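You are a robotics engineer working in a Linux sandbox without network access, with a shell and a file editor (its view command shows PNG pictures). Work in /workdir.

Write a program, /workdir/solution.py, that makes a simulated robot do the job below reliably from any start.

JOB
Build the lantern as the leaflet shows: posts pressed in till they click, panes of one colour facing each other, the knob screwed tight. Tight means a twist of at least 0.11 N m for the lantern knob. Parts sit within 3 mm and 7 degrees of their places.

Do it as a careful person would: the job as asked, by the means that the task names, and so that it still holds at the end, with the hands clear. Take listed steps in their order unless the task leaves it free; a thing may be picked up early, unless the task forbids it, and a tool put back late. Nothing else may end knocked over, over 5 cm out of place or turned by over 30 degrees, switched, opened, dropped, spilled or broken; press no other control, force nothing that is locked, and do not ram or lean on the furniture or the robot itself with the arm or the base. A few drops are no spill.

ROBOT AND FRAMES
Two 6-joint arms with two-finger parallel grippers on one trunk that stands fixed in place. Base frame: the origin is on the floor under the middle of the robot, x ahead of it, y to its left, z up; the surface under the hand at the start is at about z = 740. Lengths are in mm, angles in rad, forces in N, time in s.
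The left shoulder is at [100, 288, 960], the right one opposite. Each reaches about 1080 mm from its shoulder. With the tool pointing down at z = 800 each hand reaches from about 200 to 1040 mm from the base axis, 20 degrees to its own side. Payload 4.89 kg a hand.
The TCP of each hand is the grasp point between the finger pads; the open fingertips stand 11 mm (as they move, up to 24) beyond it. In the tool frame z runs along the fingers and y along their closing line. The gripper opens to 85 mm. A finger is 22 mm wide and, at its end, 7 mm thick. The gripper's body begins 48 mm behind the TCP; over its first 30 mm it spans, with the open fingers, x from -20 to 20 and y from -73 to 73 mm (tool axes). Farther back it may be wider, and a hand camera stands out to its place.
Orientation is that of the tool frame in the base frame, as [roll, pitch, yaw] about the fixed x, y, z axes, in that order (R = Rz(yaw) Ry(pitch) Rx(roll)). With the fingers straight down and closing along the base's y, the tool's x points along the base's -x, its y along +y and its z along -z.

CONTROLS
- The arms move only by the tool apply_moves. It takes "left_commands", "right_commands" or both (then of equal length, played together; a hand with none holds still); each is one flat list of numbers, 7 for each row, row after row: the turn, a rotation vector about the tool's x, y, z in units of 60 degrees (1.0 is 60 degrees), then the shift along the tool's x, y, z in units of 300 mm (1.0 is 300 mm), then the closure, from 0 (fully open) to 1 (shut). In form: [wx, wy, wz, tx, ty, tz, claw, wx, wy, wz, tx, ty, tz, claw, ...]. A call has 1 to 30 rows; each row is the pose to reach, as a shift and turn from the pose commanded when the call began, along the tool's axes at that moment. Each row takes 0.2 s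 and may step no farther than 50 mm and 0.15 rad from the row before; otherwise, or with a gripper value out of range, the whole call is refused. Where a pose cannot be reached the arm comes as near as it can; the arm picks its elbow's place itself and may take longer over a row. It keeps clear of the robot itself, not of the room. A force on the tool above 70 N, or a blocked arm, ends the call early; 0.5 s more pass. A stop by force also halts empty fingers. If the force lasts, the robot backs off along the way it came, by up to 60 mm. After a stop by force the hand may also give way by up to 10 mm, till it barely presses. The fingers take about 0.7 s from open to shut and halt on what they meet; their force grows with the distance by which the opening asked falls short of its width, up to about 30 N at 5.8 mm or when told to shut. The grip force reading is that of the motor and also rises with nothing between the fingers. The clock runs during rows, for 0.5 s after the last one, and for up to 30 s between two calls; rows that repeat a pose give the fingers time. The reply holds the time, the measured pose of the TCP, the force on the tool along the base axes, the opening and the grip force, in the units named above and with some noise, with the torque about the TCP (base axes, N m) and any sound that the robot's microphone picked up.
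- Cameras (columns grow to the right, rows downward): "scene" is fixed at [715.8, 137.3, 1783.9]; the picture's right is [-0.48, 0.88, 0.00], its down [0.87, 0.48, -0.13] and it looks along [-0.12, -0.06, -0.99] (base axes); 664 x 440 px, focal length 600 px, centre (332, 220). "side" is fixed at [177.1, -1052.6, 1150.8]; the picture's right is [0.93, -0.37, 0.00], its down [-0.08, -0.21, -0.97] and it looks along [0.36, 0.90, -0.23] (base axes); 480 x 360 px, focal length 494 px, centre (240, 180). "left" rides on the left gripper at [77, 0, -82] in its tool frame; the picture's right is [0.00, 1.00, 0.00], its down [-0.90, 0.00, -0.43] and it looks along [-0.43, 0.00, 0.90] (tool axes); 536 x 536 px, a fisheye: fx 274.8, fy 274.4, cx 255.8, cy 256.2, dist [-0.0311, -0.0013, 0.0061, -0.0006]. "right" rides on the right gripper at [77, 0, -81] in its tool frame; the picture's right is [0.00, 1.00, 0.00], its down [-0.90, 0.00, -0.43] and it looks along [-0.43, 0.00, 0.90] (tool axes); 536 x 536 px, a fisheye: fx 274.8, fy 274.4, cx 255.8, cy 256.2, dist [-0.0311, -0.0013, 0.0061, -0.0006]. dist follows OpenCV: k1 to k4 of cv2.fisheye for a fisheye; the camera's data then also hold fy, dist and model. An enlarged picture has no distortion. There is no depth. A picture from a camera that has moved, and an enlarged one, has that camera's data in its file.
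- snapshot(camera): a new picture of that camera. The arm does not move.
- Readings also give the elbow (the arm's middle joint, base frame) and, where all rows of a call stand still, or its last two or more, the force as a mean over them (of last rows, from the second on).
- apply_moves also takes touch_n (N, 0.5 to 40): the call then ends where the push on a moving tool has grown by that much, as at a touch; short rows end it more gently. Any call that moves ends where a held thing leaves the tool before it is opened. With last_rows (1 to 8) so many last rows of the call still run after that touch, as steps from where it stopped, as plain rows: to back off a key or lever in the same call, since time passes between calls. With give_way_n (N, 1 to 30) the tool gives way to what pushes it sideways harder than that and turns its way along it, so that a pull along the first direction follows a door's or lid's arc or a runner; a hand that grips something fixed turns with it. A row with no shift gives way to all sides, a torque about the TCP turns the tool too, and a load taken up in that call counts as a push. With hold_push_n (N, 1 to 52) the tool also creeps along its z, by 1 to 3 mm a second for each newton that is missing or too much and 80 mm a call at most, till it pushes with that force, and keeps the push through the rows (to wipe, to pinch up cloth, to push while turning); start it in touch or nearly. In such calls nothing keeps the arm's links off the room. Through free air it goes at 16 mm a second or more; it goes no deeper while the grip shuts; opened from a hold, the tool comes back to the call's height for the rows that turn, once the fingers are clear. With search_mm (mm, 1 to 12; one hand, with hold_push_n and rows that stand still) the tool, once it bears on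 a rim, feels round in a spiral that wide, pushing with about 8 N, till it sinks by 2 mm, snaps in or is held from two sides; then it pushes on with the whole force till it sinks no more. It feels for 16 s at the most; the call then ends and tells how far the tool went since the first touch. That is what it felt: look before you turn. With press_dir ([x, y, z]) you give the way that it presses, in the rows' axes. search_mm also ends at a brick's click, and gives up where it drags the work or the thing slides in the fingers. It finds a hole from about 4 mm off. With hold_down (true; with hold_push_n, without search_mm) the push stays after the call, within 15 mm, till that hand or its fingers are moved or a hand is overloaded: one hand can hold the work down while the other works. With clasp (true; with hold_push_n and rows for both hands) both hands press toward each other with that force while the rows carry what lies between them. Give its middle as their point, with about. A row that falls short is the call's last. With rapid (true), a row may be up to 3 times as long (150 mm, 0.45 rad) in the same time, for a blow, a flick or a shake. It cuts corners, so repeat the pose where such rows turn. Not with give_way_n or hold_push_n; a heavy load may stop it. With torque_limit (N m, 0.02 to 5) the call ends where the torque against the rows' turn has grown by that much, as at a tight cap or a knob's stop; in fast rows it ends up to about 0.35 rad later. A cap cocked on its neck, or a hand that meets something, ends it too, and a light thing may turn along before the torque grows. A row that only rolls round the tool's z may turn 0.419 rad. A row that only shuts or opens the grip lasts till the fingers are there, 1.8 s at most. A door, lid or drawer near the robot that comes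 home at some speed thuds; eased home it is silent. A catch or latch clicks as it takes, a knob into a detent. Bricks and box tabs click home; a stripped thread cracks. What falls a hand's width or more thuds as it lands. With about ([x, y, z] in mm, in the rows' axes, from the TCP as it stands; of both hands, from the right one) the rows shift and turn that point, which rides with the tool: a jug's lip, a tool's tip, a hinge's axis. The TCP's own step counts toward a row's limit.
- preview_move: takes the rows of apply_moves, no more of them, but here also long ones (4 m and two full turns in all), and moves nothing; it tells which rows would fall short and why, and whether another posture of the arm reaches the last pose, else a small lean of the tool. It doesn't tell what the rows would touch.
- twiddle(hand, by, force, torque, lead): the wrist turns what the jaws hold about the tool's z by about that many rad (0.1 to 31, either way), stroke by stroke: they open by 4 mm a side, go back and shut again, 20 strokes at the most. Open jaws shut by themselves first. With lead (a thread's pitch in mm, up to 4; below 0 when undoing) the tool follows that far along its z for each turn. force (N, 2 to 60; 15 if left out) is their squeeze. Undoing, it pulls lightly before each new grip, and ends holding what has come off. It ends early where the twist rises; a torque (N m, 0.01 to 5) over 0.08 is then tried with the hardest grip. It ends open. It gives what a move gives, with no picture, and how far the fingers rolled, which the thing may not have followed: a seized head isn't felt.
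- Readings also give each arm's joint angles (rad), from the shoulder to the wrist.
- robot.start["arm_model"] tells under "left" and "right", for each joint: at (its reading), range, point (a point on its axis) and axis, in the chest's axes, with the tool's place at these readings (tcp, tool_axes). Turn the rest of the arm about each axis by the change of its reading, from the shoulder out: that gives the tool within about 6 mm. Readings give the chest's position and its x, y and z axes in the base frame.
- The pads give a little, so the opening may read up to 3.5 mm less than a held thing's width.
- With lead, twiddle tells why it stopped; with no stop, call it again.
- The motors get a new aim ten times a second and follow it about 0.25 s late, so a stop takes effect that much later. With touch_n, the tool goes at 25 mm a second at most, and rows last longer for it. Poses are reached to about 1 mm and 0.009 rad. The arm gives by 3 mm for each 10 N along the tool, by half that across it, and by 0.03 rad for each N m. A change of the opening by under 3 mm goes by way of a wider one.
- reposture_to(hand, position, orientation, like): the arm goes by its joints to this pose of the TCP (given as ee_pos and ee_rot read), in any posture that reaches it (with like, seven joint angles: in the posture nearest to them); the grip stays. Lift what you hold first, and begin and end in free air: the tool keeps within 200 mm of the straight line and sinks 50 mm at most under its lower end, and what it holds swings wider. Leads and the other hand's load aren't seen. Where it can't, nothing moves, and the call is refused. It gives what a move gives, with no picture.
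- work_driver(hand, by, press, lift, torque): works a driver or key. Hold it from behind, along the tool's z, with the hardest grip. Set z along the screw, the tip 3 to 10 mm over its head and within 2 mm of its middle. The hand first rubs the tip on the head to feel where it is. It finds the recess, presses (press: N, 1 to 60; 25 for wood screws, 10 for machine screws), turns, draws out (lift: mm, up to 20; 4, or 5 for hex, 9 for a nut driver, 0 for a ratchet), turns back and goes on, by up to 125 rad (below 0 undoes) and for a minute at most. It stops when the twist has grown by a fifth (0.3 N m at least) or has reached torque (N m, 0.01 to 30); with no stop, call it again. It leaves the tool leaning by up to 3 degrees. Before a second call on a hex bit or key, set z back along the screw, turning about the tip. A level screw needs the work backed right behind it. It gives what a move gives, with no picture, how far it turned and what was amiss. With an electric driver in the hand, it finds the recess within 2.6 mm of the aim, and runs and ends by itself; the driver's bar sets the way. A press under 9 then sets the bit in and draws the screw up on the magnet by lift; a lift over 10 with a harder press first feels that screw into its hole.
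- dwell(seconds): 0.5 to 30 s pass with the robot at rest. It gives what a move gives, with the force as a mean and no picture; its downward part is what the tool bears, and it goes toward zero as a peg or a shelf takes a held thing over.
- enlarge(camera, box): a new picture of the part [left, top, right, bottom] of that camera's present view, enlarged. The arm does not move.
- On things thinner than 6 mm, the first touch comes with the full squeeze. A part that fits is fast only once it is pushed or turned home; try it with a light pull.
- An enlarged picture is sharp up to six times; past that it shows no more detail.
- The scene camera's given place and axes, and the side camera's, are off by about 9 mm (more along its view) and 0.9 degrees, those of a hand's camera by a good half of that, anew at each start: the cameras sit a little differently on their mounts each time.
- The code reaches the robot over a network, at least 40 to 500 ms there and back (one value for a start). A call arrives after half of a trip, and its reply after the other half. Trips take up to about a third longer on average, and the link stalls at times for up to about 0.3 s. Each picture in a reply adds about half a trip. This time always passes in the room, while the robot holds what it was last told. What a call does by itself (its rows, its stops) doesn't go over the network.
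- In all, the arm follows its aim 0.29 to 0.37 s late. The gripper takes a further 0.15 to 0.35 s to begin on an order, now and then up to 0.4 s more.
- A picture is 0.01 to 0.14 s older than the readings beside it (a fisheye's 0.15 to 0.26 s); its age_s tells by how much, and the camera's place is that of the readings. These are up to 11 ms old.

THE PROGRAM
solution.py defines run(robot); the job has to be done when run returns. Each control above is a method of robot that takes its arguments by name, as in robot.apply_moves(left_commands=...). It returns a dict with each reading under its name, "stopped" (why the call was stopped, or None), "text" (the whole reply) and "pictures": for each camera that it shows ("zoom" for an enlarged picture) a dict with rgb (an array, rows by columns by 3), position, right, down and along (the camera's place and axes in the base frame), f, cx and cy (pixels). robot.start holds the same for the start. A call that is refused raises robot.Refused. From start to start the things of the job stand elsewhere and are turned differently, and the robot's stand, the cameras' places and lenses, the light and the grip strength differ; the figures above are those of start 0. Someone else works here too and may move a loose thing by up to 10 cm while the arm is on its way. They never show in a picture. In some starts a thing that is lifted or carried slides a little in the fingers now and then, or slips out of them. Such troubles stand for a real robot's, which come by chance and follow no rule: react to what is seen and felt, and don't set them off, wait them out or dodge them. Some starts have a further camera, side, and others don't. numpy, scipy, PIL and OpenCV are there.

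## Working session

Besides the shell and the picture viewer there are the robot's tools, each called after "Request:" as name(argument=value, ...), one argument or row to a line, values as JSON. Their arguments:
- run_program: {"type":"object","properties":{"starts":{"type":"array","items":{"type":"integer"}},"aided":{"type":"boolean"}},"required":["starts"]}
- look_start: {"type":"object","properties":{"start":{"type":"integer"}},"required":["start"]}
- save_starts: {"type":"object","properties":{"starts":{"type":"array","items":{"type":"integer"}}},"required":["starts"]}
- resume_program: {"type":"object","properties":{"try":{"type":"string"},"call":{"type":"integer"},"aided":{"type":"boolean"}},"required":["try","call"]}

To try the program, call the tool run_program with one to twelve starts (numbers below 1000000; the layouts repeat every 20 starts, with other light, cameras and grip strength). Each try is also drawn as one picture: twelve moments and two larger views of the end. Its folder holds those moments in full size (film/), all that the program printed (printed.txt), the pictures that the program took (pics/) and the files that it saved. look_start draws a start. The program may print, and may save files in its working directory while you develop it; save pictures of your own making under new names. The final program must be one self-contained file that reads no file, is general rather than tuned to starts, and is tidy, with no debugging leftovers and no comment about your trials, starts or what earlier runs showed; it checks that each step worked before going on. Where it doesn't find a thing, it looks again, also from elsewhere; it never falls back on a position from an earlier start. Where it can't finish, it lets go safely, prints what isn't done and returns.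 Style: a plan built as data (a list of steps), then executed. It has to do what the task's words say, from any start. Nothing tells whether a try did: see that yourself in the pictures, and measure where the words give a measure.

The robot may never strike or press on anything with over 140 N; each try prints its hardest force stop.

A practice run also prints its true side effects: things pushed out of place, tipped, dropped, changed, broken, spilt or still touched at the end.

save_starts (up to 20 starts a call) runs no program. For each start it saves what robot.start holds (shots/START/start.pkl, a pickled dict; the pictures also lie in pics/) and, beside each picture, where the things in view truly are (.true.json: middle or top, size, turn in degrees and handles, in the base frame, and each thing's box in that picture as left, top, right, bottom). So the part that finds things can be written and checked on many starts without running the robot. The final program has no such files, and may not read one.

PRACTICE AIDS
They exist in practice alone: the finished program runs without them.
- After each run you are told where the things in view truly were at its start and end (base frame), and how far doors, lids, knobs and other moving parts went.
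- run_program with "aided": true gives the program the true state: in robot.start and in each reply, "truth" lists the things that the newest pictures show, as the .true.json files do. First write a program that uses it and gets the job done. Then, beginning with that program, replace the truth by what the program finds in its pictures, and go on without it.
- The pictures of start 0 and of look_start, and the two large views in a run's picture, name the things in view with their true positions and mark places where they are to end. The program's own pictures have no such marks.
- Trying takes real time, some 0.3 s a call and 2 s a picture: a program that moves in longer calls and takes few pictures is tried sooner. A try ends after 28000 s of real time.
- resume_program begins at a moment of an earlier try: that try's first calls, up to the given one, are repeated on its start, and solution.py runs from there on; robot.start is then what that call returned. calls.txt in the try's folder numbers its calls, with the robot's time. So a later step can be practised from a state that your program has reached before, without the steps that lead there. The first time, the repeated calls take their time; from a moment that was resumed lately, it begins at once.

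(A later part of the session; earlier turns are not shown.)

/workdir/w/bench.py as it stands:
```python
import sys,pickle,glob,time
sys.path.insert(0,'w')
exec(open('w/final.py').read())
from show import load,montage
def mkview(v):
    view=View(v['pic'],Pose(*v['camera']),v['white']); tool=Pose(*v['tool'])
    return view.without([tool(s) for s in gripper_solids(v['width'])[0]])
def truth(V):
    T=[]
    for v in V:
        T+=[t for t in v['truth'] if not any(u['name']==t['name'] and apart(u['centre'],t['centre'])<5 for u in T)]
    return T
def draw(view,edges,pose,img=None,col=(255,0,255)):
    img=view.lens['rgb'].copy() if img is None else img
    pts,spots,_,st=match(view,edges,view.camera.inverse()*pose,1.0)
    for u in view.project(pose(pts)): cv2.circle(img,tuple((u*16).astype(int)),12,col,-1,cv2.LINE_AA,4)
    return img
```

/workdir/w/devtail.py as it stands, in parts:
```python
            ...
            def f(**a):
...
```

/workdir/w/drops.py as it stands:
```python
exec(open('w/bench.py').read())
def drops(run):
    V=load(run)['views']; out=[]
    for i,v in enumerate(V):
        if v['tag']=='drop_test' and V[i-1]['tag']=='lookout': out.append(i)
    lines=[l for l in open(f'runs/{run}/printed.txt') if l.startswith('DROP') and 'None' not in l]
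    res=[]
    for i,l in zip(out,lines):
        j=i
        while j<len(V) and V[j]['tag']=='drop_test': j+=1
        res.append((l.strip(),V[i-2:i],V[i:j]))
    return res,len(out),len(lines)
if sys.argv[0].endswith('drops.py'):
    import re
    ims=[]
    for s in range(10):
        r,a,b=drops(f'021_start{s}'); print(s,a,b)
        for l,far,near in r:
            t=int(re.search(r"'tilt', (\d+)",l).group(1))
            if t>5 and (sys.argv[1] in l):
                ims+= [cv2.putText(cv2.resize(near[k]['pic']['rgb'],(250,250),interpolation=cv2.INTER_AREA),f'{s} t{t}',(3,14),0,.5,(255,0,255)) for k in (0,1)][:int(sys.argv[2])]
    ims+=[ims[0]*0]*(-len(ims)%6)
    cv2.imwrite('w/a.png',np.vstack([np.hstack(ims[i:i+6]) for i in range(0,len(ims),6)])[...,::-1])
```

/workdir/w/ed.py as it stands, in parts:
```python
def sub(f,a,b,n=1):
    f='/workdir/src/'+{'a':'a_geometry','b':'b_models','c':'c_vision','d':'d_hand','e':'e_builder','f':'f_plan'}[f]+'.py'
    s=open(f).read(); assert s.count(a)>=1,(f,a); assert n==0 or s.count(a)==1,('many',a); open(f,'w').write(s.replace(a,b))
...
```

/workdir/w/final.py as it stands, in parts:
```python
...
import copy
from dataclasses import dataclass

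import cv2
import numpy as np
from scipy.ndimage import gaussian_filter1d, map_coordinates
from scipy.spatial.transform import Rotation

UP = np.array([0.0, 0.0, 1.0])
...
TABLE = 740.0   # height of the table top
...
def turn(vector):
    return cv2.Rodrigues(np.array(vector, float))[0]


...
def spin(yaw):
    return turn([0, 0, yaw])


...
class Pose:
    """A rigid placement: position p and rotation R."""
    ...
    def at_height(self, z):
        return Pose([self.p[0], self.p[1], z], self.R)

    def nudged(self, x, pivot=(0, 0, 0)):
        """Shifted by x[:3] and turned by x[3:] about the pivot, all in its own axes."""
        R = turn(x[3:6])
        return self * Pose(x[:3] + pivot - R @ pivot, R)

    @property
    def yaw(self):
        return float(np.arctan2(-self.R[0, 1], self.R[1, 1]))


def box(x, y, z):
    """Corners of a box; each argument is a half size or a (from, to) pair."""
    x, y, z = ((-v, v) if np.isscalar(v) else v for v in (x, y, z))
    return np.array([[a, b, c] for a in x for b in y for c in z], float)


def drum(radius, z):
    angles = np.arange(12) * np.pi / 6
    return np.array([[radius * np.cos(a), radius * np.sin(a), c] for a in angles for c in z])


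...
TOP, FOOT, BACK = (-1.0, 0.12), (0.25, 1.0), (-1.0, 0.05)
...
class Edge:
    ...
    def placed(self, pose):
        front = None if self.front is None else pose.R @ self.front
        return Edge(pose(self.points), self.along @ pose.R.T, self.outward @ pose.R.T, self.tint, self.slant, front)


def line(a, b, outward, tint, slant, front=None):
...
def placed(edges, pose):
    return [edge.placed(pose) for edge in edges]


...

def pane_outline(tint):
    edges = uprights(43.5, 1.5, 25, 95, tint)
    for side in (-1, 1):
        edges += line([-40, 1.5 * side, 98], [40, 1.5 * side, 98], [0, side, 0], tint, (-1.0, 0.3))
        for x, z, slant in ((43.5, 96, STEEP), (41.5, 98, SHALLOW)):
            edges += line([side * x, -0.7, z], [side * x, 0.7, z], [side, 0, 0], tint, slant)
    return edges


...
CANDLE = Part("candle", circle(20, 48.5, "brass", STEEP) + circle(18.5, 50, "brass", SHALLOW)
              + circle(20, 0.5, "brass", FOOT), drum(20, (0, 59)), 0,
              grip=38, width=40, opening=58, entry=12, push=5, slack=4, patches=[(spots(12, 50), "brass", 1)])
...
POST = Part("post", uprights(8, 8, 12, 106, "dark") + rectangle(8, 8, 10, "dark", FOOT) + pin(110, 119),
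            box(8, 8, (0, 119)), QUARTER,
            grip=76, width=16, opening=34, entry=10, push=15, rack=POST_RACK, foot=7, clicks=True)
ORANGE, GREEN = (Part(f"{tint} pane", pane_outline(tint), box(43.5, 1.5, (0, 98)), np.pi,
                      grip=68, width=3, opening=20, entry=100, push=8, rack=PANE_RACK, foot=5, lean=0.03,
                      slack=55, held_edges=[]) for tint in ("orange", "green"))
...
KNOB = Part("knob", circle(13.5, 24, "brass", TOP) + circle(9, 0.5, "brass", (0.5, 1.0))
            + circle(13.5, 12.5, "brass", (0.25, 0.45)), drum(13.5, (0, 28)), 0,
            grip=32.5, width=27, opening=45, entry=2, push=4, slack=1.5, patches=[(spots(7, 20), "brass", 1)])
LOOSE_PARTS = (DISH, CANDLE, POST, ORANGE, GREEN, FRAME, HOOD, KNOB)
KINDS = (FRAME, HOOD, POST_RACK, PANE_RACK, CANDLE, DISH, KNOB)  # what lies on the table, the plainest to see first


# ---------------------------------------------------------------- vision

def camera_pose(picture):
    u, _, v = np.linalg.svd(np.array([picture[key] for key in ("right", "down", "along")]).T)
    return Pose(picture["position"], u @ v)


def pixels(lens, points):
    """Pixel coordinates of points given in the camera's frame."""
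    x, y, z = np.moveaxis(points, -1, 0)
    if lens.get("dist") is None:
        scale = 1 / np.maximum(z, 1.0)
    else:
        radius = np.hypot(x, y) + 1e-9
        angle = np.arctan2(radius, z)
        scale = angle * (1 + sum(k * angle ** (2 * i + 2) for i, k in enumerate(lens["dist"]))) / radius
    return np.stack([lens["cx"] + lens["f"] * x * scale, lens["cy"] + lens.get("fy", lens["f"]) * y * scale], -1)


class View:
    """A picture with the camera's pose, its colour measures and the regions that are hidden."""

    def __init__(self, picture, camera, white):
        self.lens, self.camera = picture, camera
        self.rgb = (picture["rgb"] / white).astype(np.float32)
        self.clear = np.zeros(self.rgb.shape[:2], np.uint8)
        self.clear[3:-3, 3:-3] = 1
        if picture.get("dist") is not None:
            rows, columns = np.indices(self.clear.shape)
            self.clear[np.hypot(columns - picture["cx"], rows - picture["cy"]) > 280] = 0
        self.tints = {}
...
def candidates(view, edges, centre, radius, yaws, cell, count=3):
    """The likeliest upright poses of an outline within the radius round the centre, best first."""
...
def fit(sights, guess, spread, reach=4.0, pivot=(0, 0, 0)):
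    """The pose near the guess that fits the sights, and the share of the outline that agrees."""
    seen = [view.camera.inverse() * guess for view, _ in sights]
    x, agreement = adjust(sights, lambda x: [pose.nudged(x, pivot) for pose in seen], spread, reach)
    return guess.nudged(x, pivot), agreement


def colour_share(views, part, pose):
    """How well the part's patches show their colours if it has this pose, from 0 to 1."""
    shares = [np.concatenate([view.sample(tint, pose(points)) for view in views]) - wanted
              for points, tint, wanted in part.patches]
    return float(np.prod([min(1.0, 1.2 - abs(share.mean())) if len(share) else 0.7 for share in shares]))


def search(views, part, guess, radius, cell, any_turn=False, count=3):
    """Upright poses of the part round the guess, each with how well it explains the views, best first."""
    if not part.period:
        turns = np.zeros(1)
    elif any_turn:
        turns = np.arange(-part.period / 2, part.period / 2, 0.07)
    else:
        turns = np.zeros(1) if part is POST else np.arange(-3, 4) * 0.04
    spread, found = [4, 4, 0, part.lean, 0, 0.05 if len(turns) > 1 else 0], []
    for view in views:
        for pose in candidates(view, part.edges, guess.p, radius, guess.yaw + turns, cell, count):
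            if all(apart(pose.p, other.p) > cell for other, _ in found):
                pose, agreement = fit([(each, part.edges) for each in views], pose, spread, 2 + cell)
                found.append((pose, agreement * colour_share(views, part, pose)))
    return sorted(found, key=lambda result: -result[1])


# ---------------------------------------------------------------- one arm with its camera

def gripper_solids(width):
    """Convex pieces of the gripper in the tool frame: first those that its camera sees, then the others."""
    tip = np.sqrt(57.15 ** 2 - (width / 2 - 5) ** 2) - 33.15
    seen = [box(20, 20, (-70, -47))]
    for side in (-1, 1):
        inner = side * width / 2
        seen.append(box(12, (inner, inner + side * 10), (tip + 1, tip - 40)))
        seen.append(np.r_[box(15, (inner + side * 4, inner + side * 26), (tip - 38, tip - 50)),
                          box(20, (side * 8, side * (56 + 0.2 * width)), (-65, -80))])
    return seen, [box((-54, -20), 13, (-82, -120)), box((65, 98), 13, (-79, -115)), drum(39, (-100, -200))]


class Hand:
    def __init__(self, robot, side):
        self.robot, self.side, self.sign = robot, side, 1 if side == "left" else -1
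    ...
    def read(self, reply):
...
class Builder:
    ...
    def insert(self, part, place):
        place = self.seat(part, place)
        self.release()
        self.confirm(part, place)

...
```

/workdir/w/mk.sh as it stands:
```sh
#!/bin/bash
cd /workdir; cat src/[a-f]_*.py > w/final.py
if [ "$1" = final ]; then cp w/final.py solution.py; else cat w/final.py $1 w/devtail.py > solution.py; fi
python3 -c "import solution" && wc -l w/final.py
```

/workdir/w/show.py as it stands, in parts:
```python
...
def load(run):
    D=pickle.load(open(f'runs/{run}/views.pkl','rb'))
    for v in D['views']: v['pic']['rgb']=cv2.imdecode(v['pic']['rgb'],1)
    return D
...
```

```bash
cd /workdir && export OMP_NUM_THREADS=1 OPENBLAS_NUM_THREADS=1 && time timeout 570 python3 w/t9.py "orange pane green pane" 2>&1 | sort -n | tail -40
```

```text
0 6 orange pane tilt 31.0 | far q0.72 e[ 2.  1. -5.] t29 wrong 0.57 | near q0.63 e[ 1. -0. -1.] t31 7s
0 7 green pane tilt 0.0 | far q0.76 e[13.  6. 16.] t29 wrong 0.76 | near q0.51 e[ 2. -0. -1.] t1 6s
0 8 green pane tilt 15.0 | far q0.74 e[26. -1. -8.] t27 wrong 0.74 | near q0.59 e[ 0. -2. -1.] t15 6s
1 6 orange pane tilt 31.0 | far q0.85 e[ 1.  1. -5.] t31 wrong 0.41 | near q0.71 e[-0.  1. -1.] t31 7s
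1 7 green pane tilt 54.0 | far q0.78 e[ 1.  1. -4.] t52 wrong 0.59 | near q0.73 e[ 0.  0. -1.] t53 8s
1 8 orange pane tilt 108.0 | far q0.83 e[-1.  0. -4.] t71 wrong 0.55 | near q0.71 e[ 0. -0. -2.] t73 8s
2 6 orange pane tilt 0.0 | far q0.56 e[2. 2. 2.] t6 wrong 0.35 | near q0.24 e[86. 27. 24.] t30 6s
2 7 green pane tilt 31.0 | far q0.70 e[139.  53. -26.] t29 wrong 0.70 | near q0.83 e[135.  45. -25.] t26 6s
2 8 orange pane tilt 54.0 | far q0.53 e[ 15.   6. -22.] t38 wrong 0.53 | near q0.54 e[-1. -0. -2.] t50 7s
2 9 green pane tilt 112.0 | far q0.96 e[  7.   3. -17.] t113 wrong 0.96 | near q0.67 e[ 1.  0. -2.] t67 7s
3 6 orange pane tilt 0.0 | far q0.48 e[76. 53. 26.] t34 wrong 0.48 | near q0.51 e[76. 52. 19.] t0 7s
3 7 green pane tilt 31.0 | far q0.55 e[107.  79. -12.] t20 wrong 0.55 | near q0.82 e[96. 68.  7.] t1 8s
3 8 orange pane tilt 54.0 | far q0.43 e[ -9.  19. -55.] t80 wrong 0.43 | near q0.77 e[-1.  0. -1.] t54 7s
3 9 green pane tilt 109.0 | far q0.84 e[-0.  2. -5.] t70 wrong 0.69 | near q0.79 e[-0.  0. -1.] t71 7s
4 6 orange pane tilt 0.0 | far q0.50 e[-4. -6. 15.] t10 wrong 0.50 | near q0.23 e[-2.  5. 41.] t20 8s
4 7 green pane tilt 31.0 | far q0.74 e[  1.   0. -10.] t31 wrong 0.60 | near q0.69 e[ 1.  1. -1.] t31 8s
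4 8 orange pane tilt 54.0 | far q0.77 e[ 1. -3.  1.] t53 wrong 0.48 | near q0.83 e[ 1. -1. -0.] t54 7s
5 6 orange pane tilt 31.0 | far q0.49 e[-1. -1. -1.] t30 wrong 0.36 | near q0.36 e[ 1. -0. -1.] t31 7s
6 6 orange pane tilt 2.0 | far q0.56 e[ 0. -2. -3.] t1 wrong 0.32 | near q0.28 e[ 1. -1. -1.] t2 7s
6 7 green pane tilt 31.0 | far q0.73 e[ 1. -0. -4.] t30 wrong 0.56 | near q0.70 e[ 1. -0. -1.] t31 6s
6 8 orange pane tilt 54.0 | far q0.86 e[-0. -0. -2.] t53 wrong 0.57 | near q0.71 e[ 1.  0. -1.] t54 8s
7 6 orange pane tilt 17.0 | far q0.23 e[-1. -2. -1.] t16 wrong 0.21 | near q0.16 e[-61. -17.  -4.] t14 8s
7 7 green pane tilt 61.0 | far q0.60 e[-2.  0. -3.] t59 wrong 0.46 | near q0.64 e[-1. -1. -1.] t61 7s
8 5 orange pane tilt 31.0 | far q0.78 e[-0.  0. -5.] t31 wrong 0.50 | near q0.67 e[-1. -0. -1.] t31 7s
8 6 green pane tilt 31.0 | far q0.60 e[-0.  1. -2.] t30 wrong 0.33 | near q0.64 e[-0. -0. -1.] t31 7s
9 6 orange pane tilt 0.0 | far q0.35 e[-92.  -9.  26.] t3 wrong 0.35 | near q0.46 e[-92.  -8.  30.] t0 7s
9 7 green pane tilt 31.0 | far q0.74 e[-1.  0. -1.] t30 wrong 0.47 | near q0.71 e[ 1. -0. -1.] t31 7s
9 8 orange pane tilt 54.0 | far q0.85 e[-1.  0. -1.] t53 wrong 0.50 | near q0.78 e[ 1.  0. -1.] t54 5s
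9 9 green pane tilt 108.0 | far q0.75 e[-1.  0. -3.] t70 wrong 0.53 | near q0.70 e[ 0. -0. -2.] t71 6s
real	2m28.694s
user	4m42.801s
sys	0m4.082s
```

```bash
cd /workdir && export OMP_NUM_THREADS=1 OPENBLAS_NUM_THREADS=1 && time timeout 570 python3 w/t9.py "candle knob" 2>&1 | sort -k3,3 -k1n | tail -40; python3 w/drops.py pane 1 >/dev/null
```

```text
0 2 candle tilt 0.0 | far q0.14 e[ 0.  0. -2.] t4 wrong 0.14 | near q0.18 e[ 0.  0. -2.] t0 2s
1 2 candle tilt 90.0 | far q0.25 e[ 9. -3. -4.] t85 wrong 0.05 | near q0.21 e[ 9. -2. -2.] t89 2s
2 2 candle tilt 0.0 | far q0.14 e[ -1.   1. -11.] t110 wrong 0.11 | near q0.13 e[-0.  1. -1.] t0 2s
3 2 candle tilt 0.0 | far q0.23 e[ 67. -49.  -9.] t12 wrong 0.23 | near q0.19 e[ 67. -48.  -7.] t15 2s
4 2 candle tilt 0.0 | far q0.14 e[-1. -2. -4.] t4 wrong 0.06 | near q0.14 e[ 0. -0. -2.] t0 2s
5 2 candle tilt 0.0 | far q0.19 e[  1. -17. -18.] t3 wrong 0.19 | near q0.02 e[  3. -19. -30.] t81 2s
6 2 candle tilt 0.0 | far q0.19 e[ -4.  18. -27.] t2 wrong 0.19 | near q0.06 e[ 1.  2. -1.] t9 2s
7 2 candle tilt 0.0 | far q0.16 e[ -3.  -6. -18.] t1 wrong 0.16 | near q0.12 e[-0. -0. -2.] t1 3s
9 2 candle tilt 0.0 | far q0.16 e[  1.  12. -11.] t61 wrong 0.16 | near q0.14 e[ 1. -0. -2.] t0 2s
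0 0 knob tilt 180.0 | far q0.78 e[-3.  1.  1.] t160 wrong 0.33 | near q0.54 e[  2.   0. -10.] t13 2s
1 0 knob tilt 0.0 | far q0.69 e[-3. -4. -2.] t109 wrong 0.35 | near q0.71 e[ 0. -0.  0.] t4 2s
2 0 knob tilt 0.0 | far q0.70 e[ 1. -1. -1.] t22 wrong 0.35 | near q0.64 e[1. 1. 0.] t5 2s
3 0 knob tilt 90.0 | far q0.42 e[-3. 18. 14.] t23 wrong 0.42 | near q0.23 e[  3.   1. -17.] t32 3s
4 0 knob tilt 0.0 | far q0.72 e[ 1.  2. -5.] t19 wrong 0.47 | near q0.70 e[ 0. -1. 10.] t175 4s
5 0 knob tilt 0.0 | far q0.76 e[ 1. -3. -4.] t19 wrong 0.21 | near q0.72 e[ 1. -0.  9.] t178 2s
6 0 knob tilt 180.0 | far q0.84 e[ -3. -11. -31.] t17 wrong 0.84 | near q0.62 e[  2.  -1. -11.] t5 2s
7 0 knob tilt 0.0 | far q0.71 e[ 2. -8. -9.] t35 wrong 0.71 | near q0.51 e[-2.  0.  2.] t41 3s
8 0 knob tilt 0.0 | far q0.68 e[-2. -2. -1.] t17 wrong 0.41 | near q0.68 e[ 2. -0.  1.] t4 2s
9 0 knob tilt 0.0 | far q0.60 e[ 5.  2. -2.] t64 wrong 0.17 | near q0.63 e[1. 1. 9.] t176 2s
real	1m8.353s
user	2m1.188s
sys	0m4.584s
```

View /workdir/w/a.png

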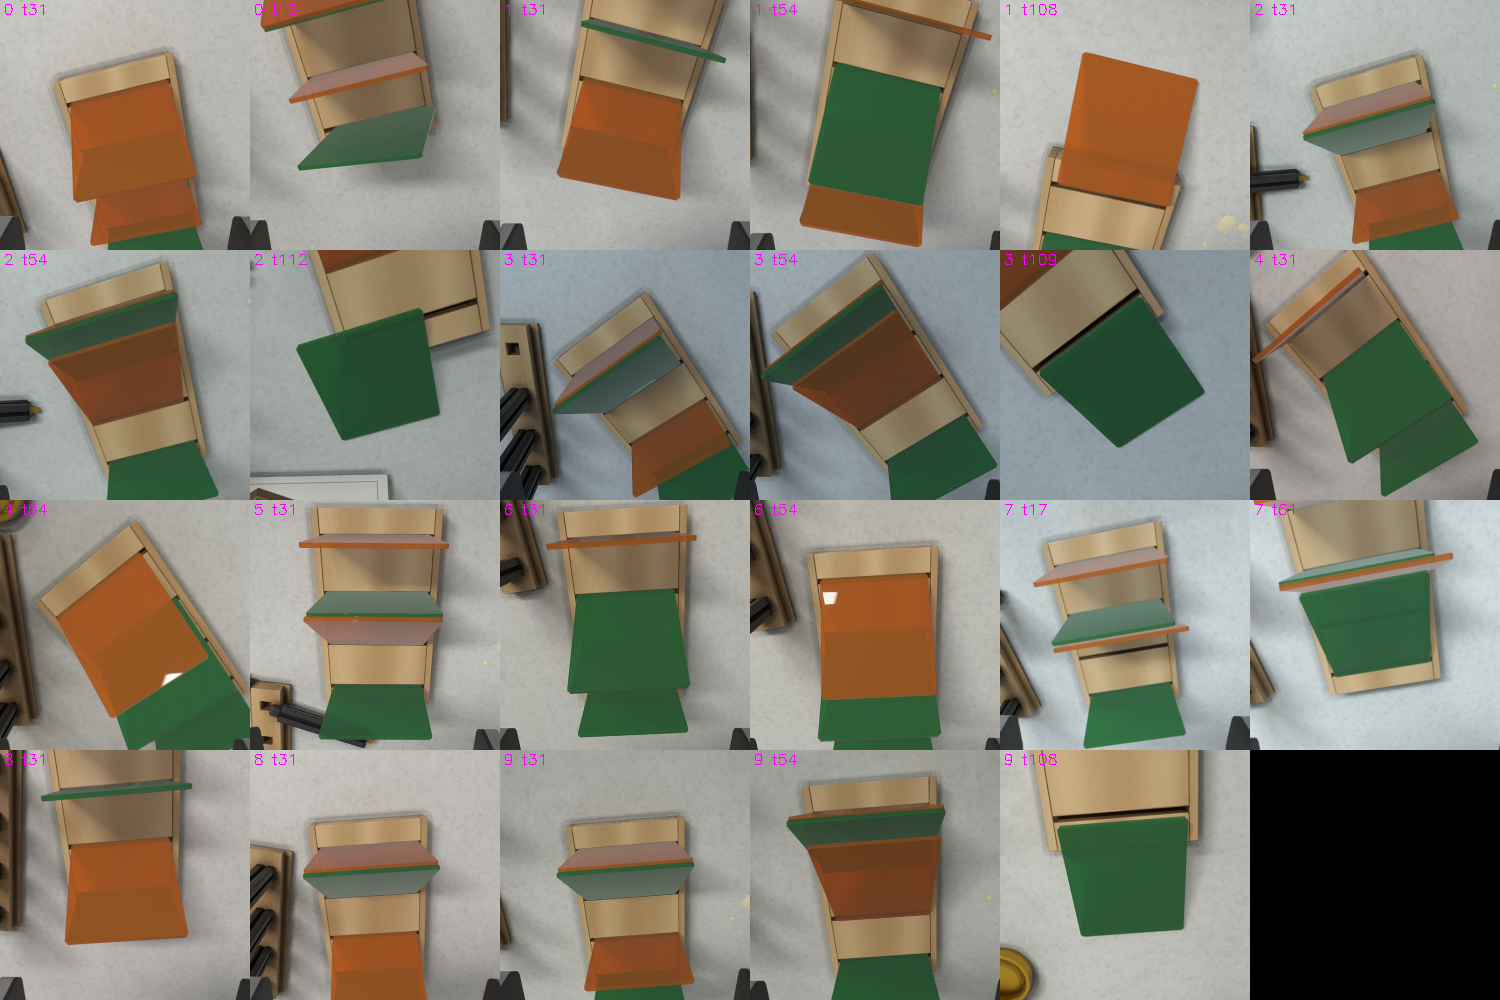

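```bash
cd /workdir && cat > w/t10.py <<'E'
exec(open('w/drops.py').read())
ims=[]
for s,k in ((0,0),(6,0),(3,0),(1,0),(1,2),(0,2)):
    l,far,near=drops(f'021_start{s}')[0][k]
    for v in near[:3]:
        im=v['pic']['rgb']; h=im.shape[0]; c=h//2; r=h//4
        ims.append(cv2.resize(im[c-r:c+r,c-r:c+r],(250,250),interpolation=cv2.INTER_CUBIC))
print(im.shape)
cv2.imwrite('w/a.png',np.vstack([np.hstack(ims[i:i+6]) for i in range(0,len(ims),6)])[...,::-1])
E
python3 w/t10.py
```

```text
(536, 536, 3)Traceback (most recent call last):
  File "/workdir/w/t10.py", line 9, in <module>
    cv2.imwrite('w/a.png',np.vstack([np.hstack(ims[i:i+6]) for i in range(0,len(ims),6)])[...,::-1])
                          ~~~~~~~~~^^^^^^^^^^^^^^^^^^^^^^^^^^^^^^^^^^^^^^^^^^^^^^^^^^^^^^
    return _nx.concatenate(arrs, 0, dtype=dtype, casting=casting)
           ~~~~~~~~~~~~~~~^^^^^^^^^^^^^^^^^^^^^^^^^^^^^^^^^^^^^^^
ValueError: all the input array dimensions except for the concatenation axis must match exactly, but along dimension 1, the array at index 0 has size 1500 and the array at index 2 has size 1250
```

View /workdir/w/a.png

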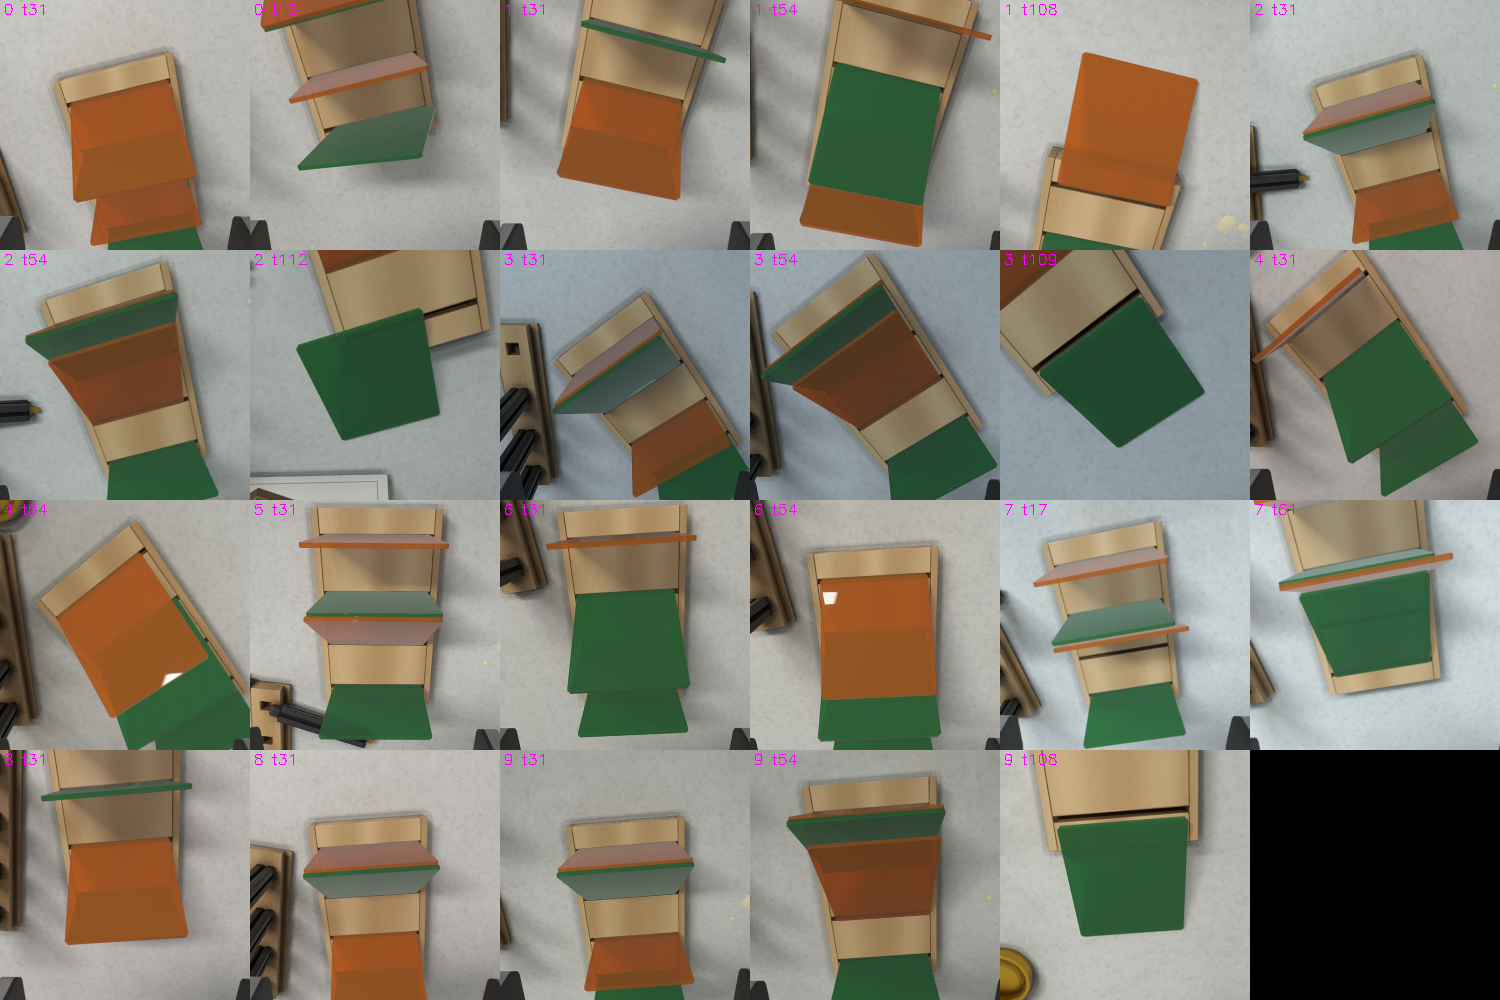

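```bash
cd /workdir && sed -i 's/^print(im.shape)/ims+=[ims[0]*0]*(-len(ims)%6)/' w/t10.py && python3 w/t10.py
```

```text
(no output)
```

View /workdir/w/a.png

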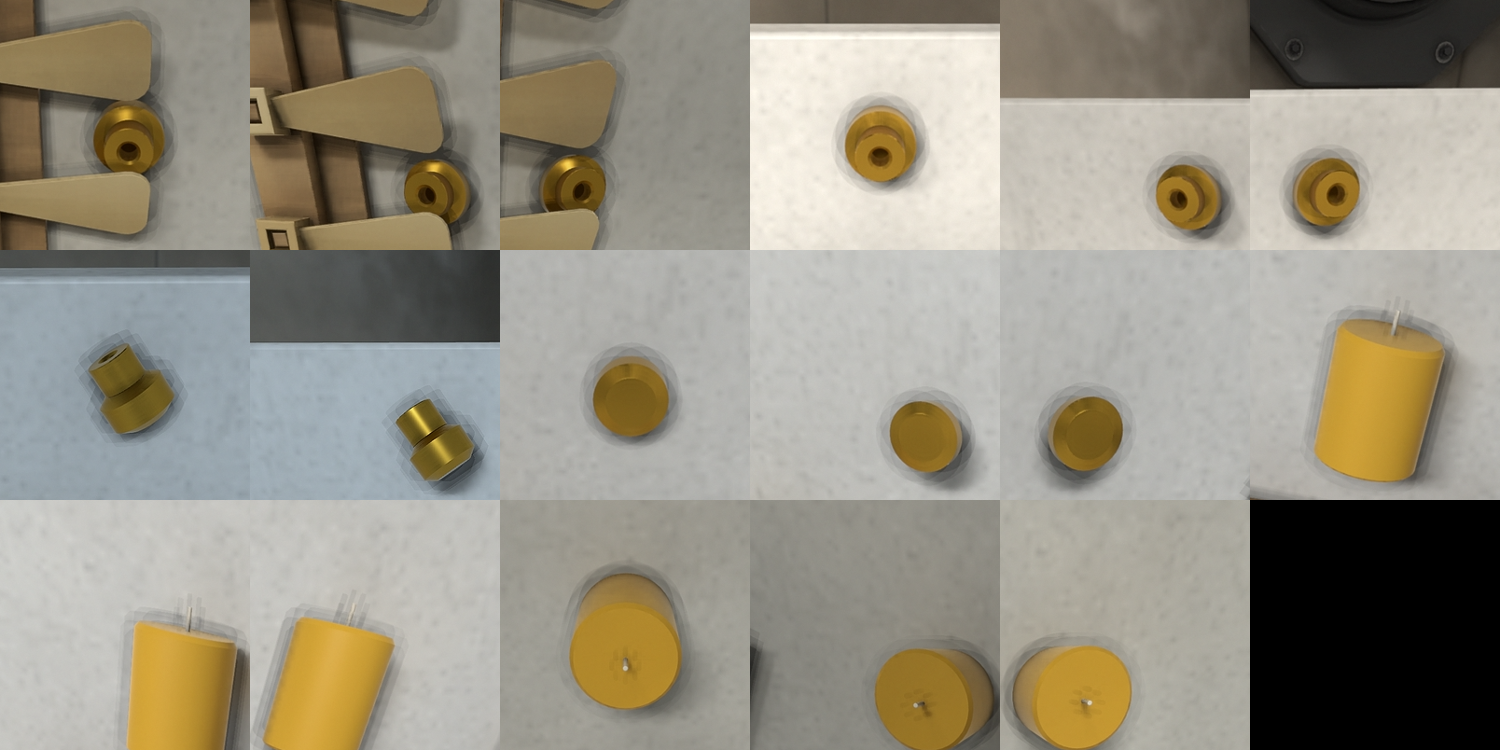

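```bash
cd /workdir && python3 - <<'E'
import pickle,numpy as np
np.set_printoptions(precision=2,suppress=True,linewidth=200)
s=pickle.load(open('shots/0/start.pkl','rb'))
for side in ('left','right'):
    m=s['arm_model'][side]
    for k in m: print(side,k,np.array(m[k]).round(2).tolist())
E
grep -n "preview" -r w/*.py | head -3; cat w/ed.py; cat w/show.py
```

```text
left at [-0.29, 0.23, 0.0, 1.67, 1.9, 1.57, -0.29]
left range [[-2.97, 2.97], [-1.66, 1.95], [0.0, 0.0], [0.03, 2.86], [-1.15, 4.76], [-2.97, 2.97], [-3.05, 3.05]]
left point [[60.0, 420.0, 0.0], [100.0, 287.9, 0.0], [100.0, 287.9, 0.0], [156.5, 441.9, 413.4], [511.6, 549.5, 286.7], [548.4, 428.0, 286.7], [644.1, 457.0, 186.7]]
left axis [[0.0, 0.0, -1.0], [-0.29, 0.96, 0.0], [0.0, 0.0, 0.0], [-0.29, 0.96, 0.0], [0.29, -0.96, 0.0], [0.96, 0.29, 0.0], [-0.0, 0.0, 1.0]]
def sub(f,a,b,n=1):
    f='/workdir/src/'+{'a':'a_geometry','b':'b_models','c':'c_vision','d':'d_hand','e':'e_builder','f':'f_plan'}[f]+'.py'
    s=open(f).read(); assert s.count(a)>=1,(f,a); assert n==0 or s.count(a)==1,('many',a); open(f,'w').write(s.replace(a,b))
def between(f,a,b,new):
    f='/workdir/src/'+{'a':'a_geometry','b':'b_models','c':'c_vision','d':'d_hand','e':'e_builder','f':'f_plan'}[f]+'.py'
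    s=open(f).read(); i=s.index(a); j=s.index(b,i+1) if b else len(s); open(f,'w').write(s[:i]+new+s[j:])
import sys,pickle,cv2,numpy as np
def montage(ims,n,size=380,out='w/a.png'):
    o=[]
    for t,im in ims:
        im=cv2.resize(np.ascontiguousarray(im[...,::-1]),(size,size),interpolation=cv2.INTER_AREA); cv2.putText(im,t,(4,14),0,.5,(0,0,255),1); o.append(im)
    while len(o)%n: o.append(o[0]*0)
    cv2.imwrite(out,np.vstack([np.hstack(o[k:k+n]) for k in range(0,len(o),n)]))
def load(run):
    D=pickle.load(open(f'runs/{run}/views.pkl','rb'))
    for v in D['views']: v['pic']['rgb']=cv2.imdecode(v['pic']['rgb'],1)
    return D
if __name__=='__main__':
    V=load(sys.argv[1])['views']
    if len(sys.argv)<3: print([(i,v['tag']) for i,v in enumerate(V)])
    else: montage([(f"{i} {V[int(i)]['tag']}",V[int(i)]['pic']['rgb']) for i in sys.argv[4:]],int(sys.argv[2]),int(sys.argv[3]))Traceback (most recent call last):
  File "<stdin>", line 6, in <module>
numpy._core._exceptions._UFuncOutputCastingError: Cannot cast ufunc 'multiply' output from dtype('float64') to dtype('bool') with casting rule 'same_kind'
```

```bash
cd /workdir && mkdir -p keep/022 && cp src/*.py keep/022/ && git mv -k src/f_plan.py src/g_plan.py 2>/dev/null || mv src/f_plan.py src/g_plan.py
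sed -i "s/\[a-f\]/[a-g]/" w/mk.sh
sed -i "s/'f':'f_plan'/'f':'f_rescue','g':'g_plan'/" w/ed.py
cat > w/e1.py <<'E'
import sys; sys.path.insert(0,'w')
from ed import *
sub('a','from dataclasses import dataclass\n','from dataclasses import dataclass\nfrom functools import lru_cache\nfrom itertools import product\n')
sub('a','from scipy.spatial.transform','from scipy.spatial import ConvexHull\nfrom scipy.spatial.transform')
sub('a','''        return float(np.arctan2(-self.R[0, 1], self.R[1, 1]))
''','''        return float(np.arctan2(-self.R[0, 1], self.R[1, 1]))

    @property
    def tilt(self):
        return float(np.arccos(np.clip(self.R[2, 2], -1, 1)))
''')
sub('a','''def box(x, y, z):
    """Corners of a box; each argument is a half size or a (from, to) pair."""
    x, y, z = ((-v, v) if np.isscalar(v) else v for v in (x, y, z))
    return np.array([[a, b, c] for a in x for b in y for c in z], float)
''','''def box(x, y, z):
    """Corners or grid points of a box; each argument is a half size or the values along that axis."""
    axes = ((-v, v) if np.isscalar(v) else v for v in (x, y, z))
    return np.stack(np.meshgrid(*axes, indexing="ij"), -1).reshape(-1, 3).astype(float)
''')
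sub('b','''def pane_outline(tint):''','''def silhouette(corners, tint):
    """The edges of a convex solid; each shows where one of its faces is turned to the camera and the other away."""
    hull, edges = ConvexHull(corners), []
    for face, neighbours, normal in zip(hull.simplices, hull.neighbors, hull.equations[:, :3]):
        for k, other in enumerate(hull.equations[neighbours, :3]):
            if normal @ other < 0.999:
                edges += line(*corners[np.delete(face, k)], normal, tint, BACK, other)
    return edges


def pane_outline(tint):''')
sub('b','''    @property
    def seen_edge_on(self):''','''    @property
    def middle(self):
        return self.height / 2 * UP

    @property
    def seen_edge_on(self):''')
sub('b','''the plainest to see first
''','''the plainest to see first


@dataclass
class Tumble:
    """How to recognise and take a part that has fallen over."""
    edges: list     # its outline from any side
    patches: list
    lies: list      # (turn about x, turn about y, height of its middle) in which it may come to rest
    holds: list     # (x, z, the tool's lean about y) for the middle of the pads
    openings: list  # (opening of the fingers, angle by which the lower one first lifts the part)


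TUMBLES = {
    POST: Tumble(silhouette(box(8, 8, (10, 109)), "dark"),
                 [(box([0], [0], range(4, 106, 8)), "dark", 1), (box([0], [0], (114, 116)), "brass", 1)],
                 [(0, 0, 63), (0, 0.25, 66), (0, 1.3, 24), (0, 1.57, 8), (0, 1.57, 32), (0, 1.85, 24)],
                 [(x, z, lean) for z in (45, 70, 95) for x, lean in ((0, 0), (0, 0.8), (10, 0.8), (6, 0.95), (6, 1.57))],
                 [(32, 0)]),
    CANDLE: Tumble(silhouette(drum(20.3, (0.5, 49.5)), "brass"),
                   [(box(8, 8, (10, 40)), "brass", 1), (box([0], [0], [56]), "brass", 0)],
                   [(0, 0, 29.5), (0, 1.57, 20)], [(0, 32, 0.8), (0, 28, 1.57)], [(58, 0)]),
    KNOB: Tumble(silhouette(drum(13.7, (13, 24)), "brass") + silhouette(drum(9.2, (0, 10)), "brass")
                 + silhouette(drum(3.2, (0, 0.5)), "dark"), [(box(4, 4, (5, 22)), "brass", 1)],
                 [(0, 0, 14), (0, 1.57, 13.5), (0, 3.14, 14)], [(5, 19, 0.8), (0, 18, 1.57), (5, 10, 2.36)], [(43, 0)]),
}
for pane in (ORANGE, GREEN):
    TUMBLES[pane] = Tumble(
        silhouette(pane.solid, pane.edges[0].tint), [(box((-33, 0, 33), [0], (30, 60, 90)), pane.edges[0].tint, 1)],
        [(0, 0, 54), (0, 0.24, 63), (0, 1.35, 58), (0.27, 0, 70), (0.54, 0, 65), (1.05, 0, 50), (1.25, 0, 17), (1.57, 0, 26)],
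        [(0, 80, 0), (0, 88, 0)] + [(33, z, lean) for z in (15, 28, 45, 55, 70, 83) for lean in (0.65, 0.9, 1.57)],
        [(13, 0), (32, 0.6)])
''')
sub('c','''    return sorted(found, key=lambda result: -result[1])
''','''    return sorted(found, key=lambda result: -result[1])


def search_fallen(views, part, centre, radius):
    """Poses of the part round the centre, standing or fallen, each with how well it explains the views, best first."""
    tumble, guesses, found = TUMBLES[part], [], []
    for roll, pitch, height in tumble.lies:
        lie = Pose(R=turn([roll, pitch, 0])) * Pose(-part.middle)
        for view in views:
            for pose in candidates(view, placed(tumble.edges, lie), [*centre[:2], TABLE + height], radius,
                                   np.arange(0, 6.28, 0.1), 3.0):
                guesses += [(pose, lie), (pose * Pose(R=spin(np.pi)), lie)][:1 + (pitch > 1)]
    spread = [6, 6, 6, 0.12, 0.12, 0.12] if part.rack else [6, 6, 0, 0, 0, 0.2]
    for pose, lie in sorted(guesses, key=lambda guess: -colour_share(views, tumble, guess[0] * guess[1]))[:40]:
        for reach in (8, 3):
            pose, agreement = fit([(view, placed(tumble.edges, lie)) for view in views], pose, spread, reach)
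        found.append((pose * lie, agreement * colour_share(views, tumble, pose * lie)))
    return sorted(found, key=lambda result: -result[1])
''')
E
python3 w/e1.py; touch src/f_rescue.py; w/mk.sh
cat > w/t9.py <<'E'
exec(open('w/drops.py').read())
import re
def job(a):
    s,k=a
    l,far,near=drops(f'021_start{s}')[0][k]
    part=[p for p in LOOSE_PARTS if l.startswith('DROP '+p.name)][0]
    if part.name not in sys.argv[1] or part not in TUMBLES: return
    n=[float(x) for x in re.findall(r'-?\d+\.?\d*',l)]
    src=np.array(n[2:5]); c=np.array([n[2]+n[5],n[3]+n[6],740+n[7]]); tilt=n[8]
    t0=time.time()
    N=[mkview(v) for v in near]
    F=search_fallen(N,part,c,50); mid=part.middle
    t1=time.time()-t0
    d=lambda r:f"q{r[1]:.2f} e{(r[0](mid)-c).round(1)} t{np.degrees(r[0].tilt):.0f}"
    other=[f for f in F if np.linalg.norm(f[0](mid)-F[0][0](mid))>8 or abs(f[0].tilt-F[0][0].tilt)>.2]
    print(s,k,part.name,'tilt',tilt,'|',d(F[0]),'| next',d(other[0]) if other else '','%.0fs'%t1,flush=True)
import multiprocessing as mp,os
jobs=[(s,k) for s in range(10) for k in range([9,9,10,10,9,7,9,8,7,10][s])]
ps=[mp.Process(target=lambda i=i:[job(j) for j in jobs[i::os.cpu_count()]]) for i in range(os.cpu_count())]
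[p.start() for p in ps];[p.join() for p in ps]
E
export OMP_NUM_THREADS=1 OPENBLAS_NUM_THREADS=1; time timeout 570 python3 w/t9.py "candle knob post" 2>&1 | sort -k3,3 -k1n | tail -42
```

```text
1223 w/final.py
0 2 candle tilt 0.0 | q0.61 e[0.2 0.4 0.5] t0 | next q0.09 e[ 6.6 -8.2 -9. ] t90 4s
1 2 candle tilt 90.0 | q0.60 e[-0.8  0.4  0. ] t90 | next q0.52 e[ 8.  -1.8  0. ] t90 4s
2 2 candle tilt 0.0 | q0.60 e[-0.3  0.7  0.5] t0 | next q0.09 e[11.6  3.5 -9. ] t90 3s
3 2 candle tilt 0.0 | q0.64 e[-0.3  0.3  0.5] t0 | next q0.09 e[11.6  2.6 -9. ] t90 4s
4 2 candle tilt 0.0 | q0.61 e[-0.2 -0.5  0.5] t0 | next q0.09 e[-4.1 10.2 -9. ] t90 4s
5 2 candle tilt 0.0 | q0.65 e[0.8 0.1 0.5] t0 | next q0.11 e[12.4  3.4 -9. ] t90 2s
6 2 candle tilt 0.0 | q0.62 e[ 1.7 -0.5  0.5] t0 | next q0.09 e[13.6  1.7 -9. ] t90 5s
7 2 candle tilt 0.0 | q0.61 e[-0.4 -0.1  0.5] t0 | next q0.08 e[11.1 -2.8 -9. ] t90 4s
9 2 candle tilt 0.0 | q0.62 e[ 0.6 -0.4  0.5] t0 | next q0.10 e[12.3 -3.5 -9. ] t90 5s
0 0 knob tilt 180.0 | q0.44 e[-0.4  0.3  0. ] t180 | next q0.20 e[-1.7  1.8 -0.5] t90 9s
1 0 knob tilt 0.0 | q0.27 e[ 0.1 -0.   0. ] t0 | next q0.18 e[ 0.9 -2.  -0.5] t90 11s
2 0 knob tilt 0.0 | q0.26 e[0.5 0.6 0. ] t0 | next q0.19 e[ 1.   2.8 -0.5] t90 13s
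3 0 knob tilt 90.0 | q0.32 e[-0.7  0.6 -0.5] t90 | next q0.18 e[2.  3.8 0. ] t0 6s
4 0 knob tilt 0.0 | q0.24 e[ 0.9 -0.8  0. ] t0 | next q0.18 e[ 1.1  2.1 -0.5] t90 11s
5 0 knob tilt 0.0 | q0.30 e[ 1.3 -0.3  0. ] t0 | next q0.17 e[ 4.7 -1.4 -0.5] t90 13s
6 0 knob tilt 180.0 | q0.47 e[ 1.  -0.2  0. ] t180 | next q0.22 e[ 1.   0.4 -0.5] t90 15s
7 0 knob tilt 0.0 | q0.27 e[0.3 0.2 0. ] t0 | next q0.15 e[ 3.4  2.9 -0.5] t90 11s
8 0 knob tilt 0.0 | q0.26 e[ 1.8 -0.3  0. ] t0 | next q0.17 e[ 4.2  1.1 -0.5] t90 13s
9 0 knob tilt 0.0 | q0.26 e[1.5 0.8 0. ] t0 | next q0.17 e[ 1.8  1.7 -0.5] t90 12s
0 4 post tilt 90.0 | q0.78 e[0.4 0.1 1.1] t90 | next q0.14 e[-1.5  9.2  1.6] t90 5s
0 5 post tilt 13.0 | q0.68 e[ 0.4 -0.8 -1.9] t13 | next q0.63 e[33.9  7.1 -2.9] t0 4s
1 4 post tilt 0.0 | q0.76 e[ 0.2 -0.  -1.5] t0 | next q0.72 e[46.  -7.4 -1.2] t0 4s
1 5 post tilt 0.0 | q0.74 e[-45.8   7.1  -1.4] t0 | next q0.73 e[-0.2 -0.2 -1.5] t0 4s
2 4 post tilt 83.0 | q0.56 e[-0.  -0.5  0.5] t83 | next q0.15 e[ 2.6 -0.6 -7.8] t95 4s
2 5 post tilt 109.0 | q0.66 e[-0.3  0.3 -0.5] t110 | next q0.36 e[  3.2  -1.9 -11.2] t95 4s
3 4 post tilt 90.0 | q0.58 e[-0.5 -0.3  0.6] t90 | next q0.23 e[-3.   1.4 11.3] t90 4s
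3 5 post tilt 0.0 | q0.74 e[45.4  0.2 -0.6] t0 | next q0.71 e[-0.9  0.1 -0.8] t0 3s
4 4 post tilt 0.0 | q0.70 e[ 0.2 -0.6 -0.7] t0 | next q0.68 e[46.6 -1.  -0.7] t0 4s
4 5 post tilt 0.0 | q0.67 e[-45.5  -0.2  -0. ] t0 | next q0.65 e[ 0.2 -1.  -0. ] t0 4s
5 4 post tilt 97.0 | q0.64 e[-0.   0.7  1.3] t98 | next q0.53 e[ 2.3 -0.  -9. ] t93 5s
5 5 post tilt 91.0 | q0.66 e[ 1.2 -0.1  0.7] t91 | next q0.12 e[ 4.3 10.4 -0.1] t89 4s
6 4 post tilt 0.0 | q0.75 e[ 1.7 -0.2 -0.5] t0 | next q0.62 e[47.3  7.7 -0.8] t0 5s
6 5 post tilt 0.0 | q0.68 e[-44.   -8.2  -0.4] t0 | next q0.67 e[ 0.9 -0.6  0.2] t0 4s
7 4 post tilt 0.0 | q0.67 e[-1.  -0.   0.3] t0 | next q0.64 e[43.4 14.  -0.8] t0 5s
7 5 post tilt 0.0 | q0.78 e[-0.3 -0.4 -0.8] t0 | next q0.38 e[ -9.7 -36.9   6.7] t1 4s
8 3 post tilt 0.0 | q0.74 e[-0.4 -0.3 -0.2] t0 | next q0.69 e[44.9 -8.1 -0.4] t0 4s
8 4 post tilt 0.0 | q0.74 e[ 0.2 -0.5 -0.2] t0 | next q0.72 e[-45.1   6.6  -0.4] t0 6s
9 4 post tilt 0.0 | q0.77 e[ 0.2 -0.2 -0.7] t0 | next q0.74 e[46.3  1.  -0.9] t0 4s
9 5 post tilt 79.0 | q0.78 e[ 0.3 -0.2 -0.4] t78 | next q0.30 e[ 4.4 -2.6 -7.2] t89 5s
real	2m50.966s
user	5m3.125s
sys	0m3.738s
```

```bash
cd /workdir && export OMP_NUM_THREADS=1 OPENBLAS_NUM_THREADS=1; time timeout 570 python3 w/t9.py "orange pane green pane" 2>&1 | sort -k6,6n | tail -42
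```

```text
0 7 green pane tilt 0.0 | q0.56 e[ 1.  -0.5 -1.9] t0 | next q0.40 e[0.5 5.3 4. ] t89 7s
2 6 orange pane tilt 0.0 | q0.28 e[ 0.6 -8.8 -1.2] t4 | next q0.23 e[-2.7  1.6 -0.4] t3 9s
3 6 orange pane tilt 0.0 | q0.26 e[13.1  8.9  2.1] t20 | next q0.24 e[10.   6.5 12.7] t19 8s
4 6 orange pane tilt 0.0 | q0.35 e[11.7 10.2  1.6] t18 | next q0.31 e[ 6.7 -3.9 -0. ] t5 8s
9 6 orange pane tilt 0.0 | q0.38 e[  3.2 -13.3  -1.6] t4 | next q0.34 e[ 1.9  0.9 -0.2] t3 9s
6 6 orange pane tilt 2.0 | q0.35 e[  2.7 -11.8  16.2] t6 | next q0.33 e[ 6.1 -1.1 -0.5] t8 9s
0 8 green pane tilt 15.0 | q0.59 e[ 0.4 -1.6 -0.8] t15 | next q0.48 e[ 1.7 -8.1  2.3] t75 8s
7 6 orange pane tilt 17.0 | q0.07 e[-29.1 -14.9 -42.1] t82 | next q0.07 e[-41.  -15.2  -5. ] t19 8s
0 6 orange pane tilt 31.0 | q0.63 e[ 0.9 -0.3 -0.7] t31 | next q0.43 e[ 17.1  -0.4 -47.5] t89 7s
1 6 orange pane tilt 31.0 | q0.71 e[-0.1  0.8 -1.3] t31 | next q0.41 e[ 23.5   2.7 -39.9] t91 7s
2 7 green pane tilt 31.0 | q0.63 e[ 0.2  1.  -1.9] t31 | next q0.46 e[-12.    2.3  -7.8] t16 8s
3 7 green pane tilt 31.0 | q0.70 e[-0.1 -0.2 -0.8] t31 | next q0.46 e[-11.9  -7.2  -6.9] t13 10s
4 7 green pane tilt 31.0 | q0.69 e[ 0.8  0.6 -1. ] t31 | next q0.46 e[ 17.8   6.4 -37.9] t90 7s
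5 6 orange pane tilt 31.0 | q0.36 e[ 1.  -0.2 -0.9] t31 | next q0.36 e[-9.   2.7 -5.6] t18 7s
6 7 green pane tilt 31.0 | q0.70 e[ 1. -0. -1.] t31 | next q0.31 e[ 9.2 -2.4 -4.5] t43 7s
8 5 orange pane tilt 31.0 | q0.67 e[-0.6 -0.1 -0.7] t31 | next q0.36 e[18.7 -2.9 -5.2] t8 10s
8 6 green pane tilt 31.0 | q0.64 e[-0.1 -0.2 -0.6] t31 | next q0.45 e[-9.7 -6.9 -5.3] t18 10s
9 7 green pane tilt 31.0 | q0.71 e[ 0.6 -0.1 -1.3] t31 | next q0.49 e[-11.1   3.   -6.7] t17 7s
1 7 green pane tilt 54.0 | q0.73 e[ 0.2  0.2 -1.3] t53 | next q0.37 e[ 20.4  -7.9 -17.4] t20 9s
2 8 orange pane tilt 54.0 | q0.74 e[ 0.5  0.3 -1.1] t54 | next q0.32 e[-0.9 -1.4 12.3] t82 8s
3 8 orange pane tilt 54.0 | q0.77 e[-1.1  0.2 -0.5] t54 | next q0.50 e[5.8 4.8 8.8] t39 9s
4 8 orange pane tilt 54.0 | q0.83 e[ 0.9 -0.7 -0.1] t54 | next q0.46 e[6.1 3.2 3.3] t29 8s
6 8 orange pane tilt 54.0 | q0.71 e[ 0.6  0.  -0.6] t54 | next q0.46 e[  3.5   3.3 -30.1] t88 8s
9 8 orange pane tilt 54.0 | q0.78 e[ 0.6  0.3 -0.6] t54 | next q0.43 e[ -3.3  -6.2 -25.9] t83 9s
7 7 green pane tilt 61.0 | q0.64 e[-0.7 -0.6 -1.3] t61 | next q0.31 e[ -3.1   2.2 -19.7] t72 10s
1 8 orange pane tilt 108.0 | q0.72 e[ 0.3 -0.4 -1.7] t73 | next q0.72 e[ 0.3 -0.4 -1.8] t107 8s
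9 9 green pane tilt 108.0 | q0.70 e[ 0.  -0.1 -1.7] t71 | next q0.36 e[-4.   5.1  7.1] t90 10s
3 9 green pane tilt 109.0 | q0.78 e[-0.4  0.2 -0.7] t109 | next q0.78 e[-0.4  0.2 -0.7] t71 8s
2 9 green pane tilt 112.0 | q0.67 e[ 0.7  0.3 -2. ] t113 | next q0.67 e[ 0.7  0.3 -2. ] t67 10s
real	2m49.099s
user	5m9.969s
sys	0m3.675s
```

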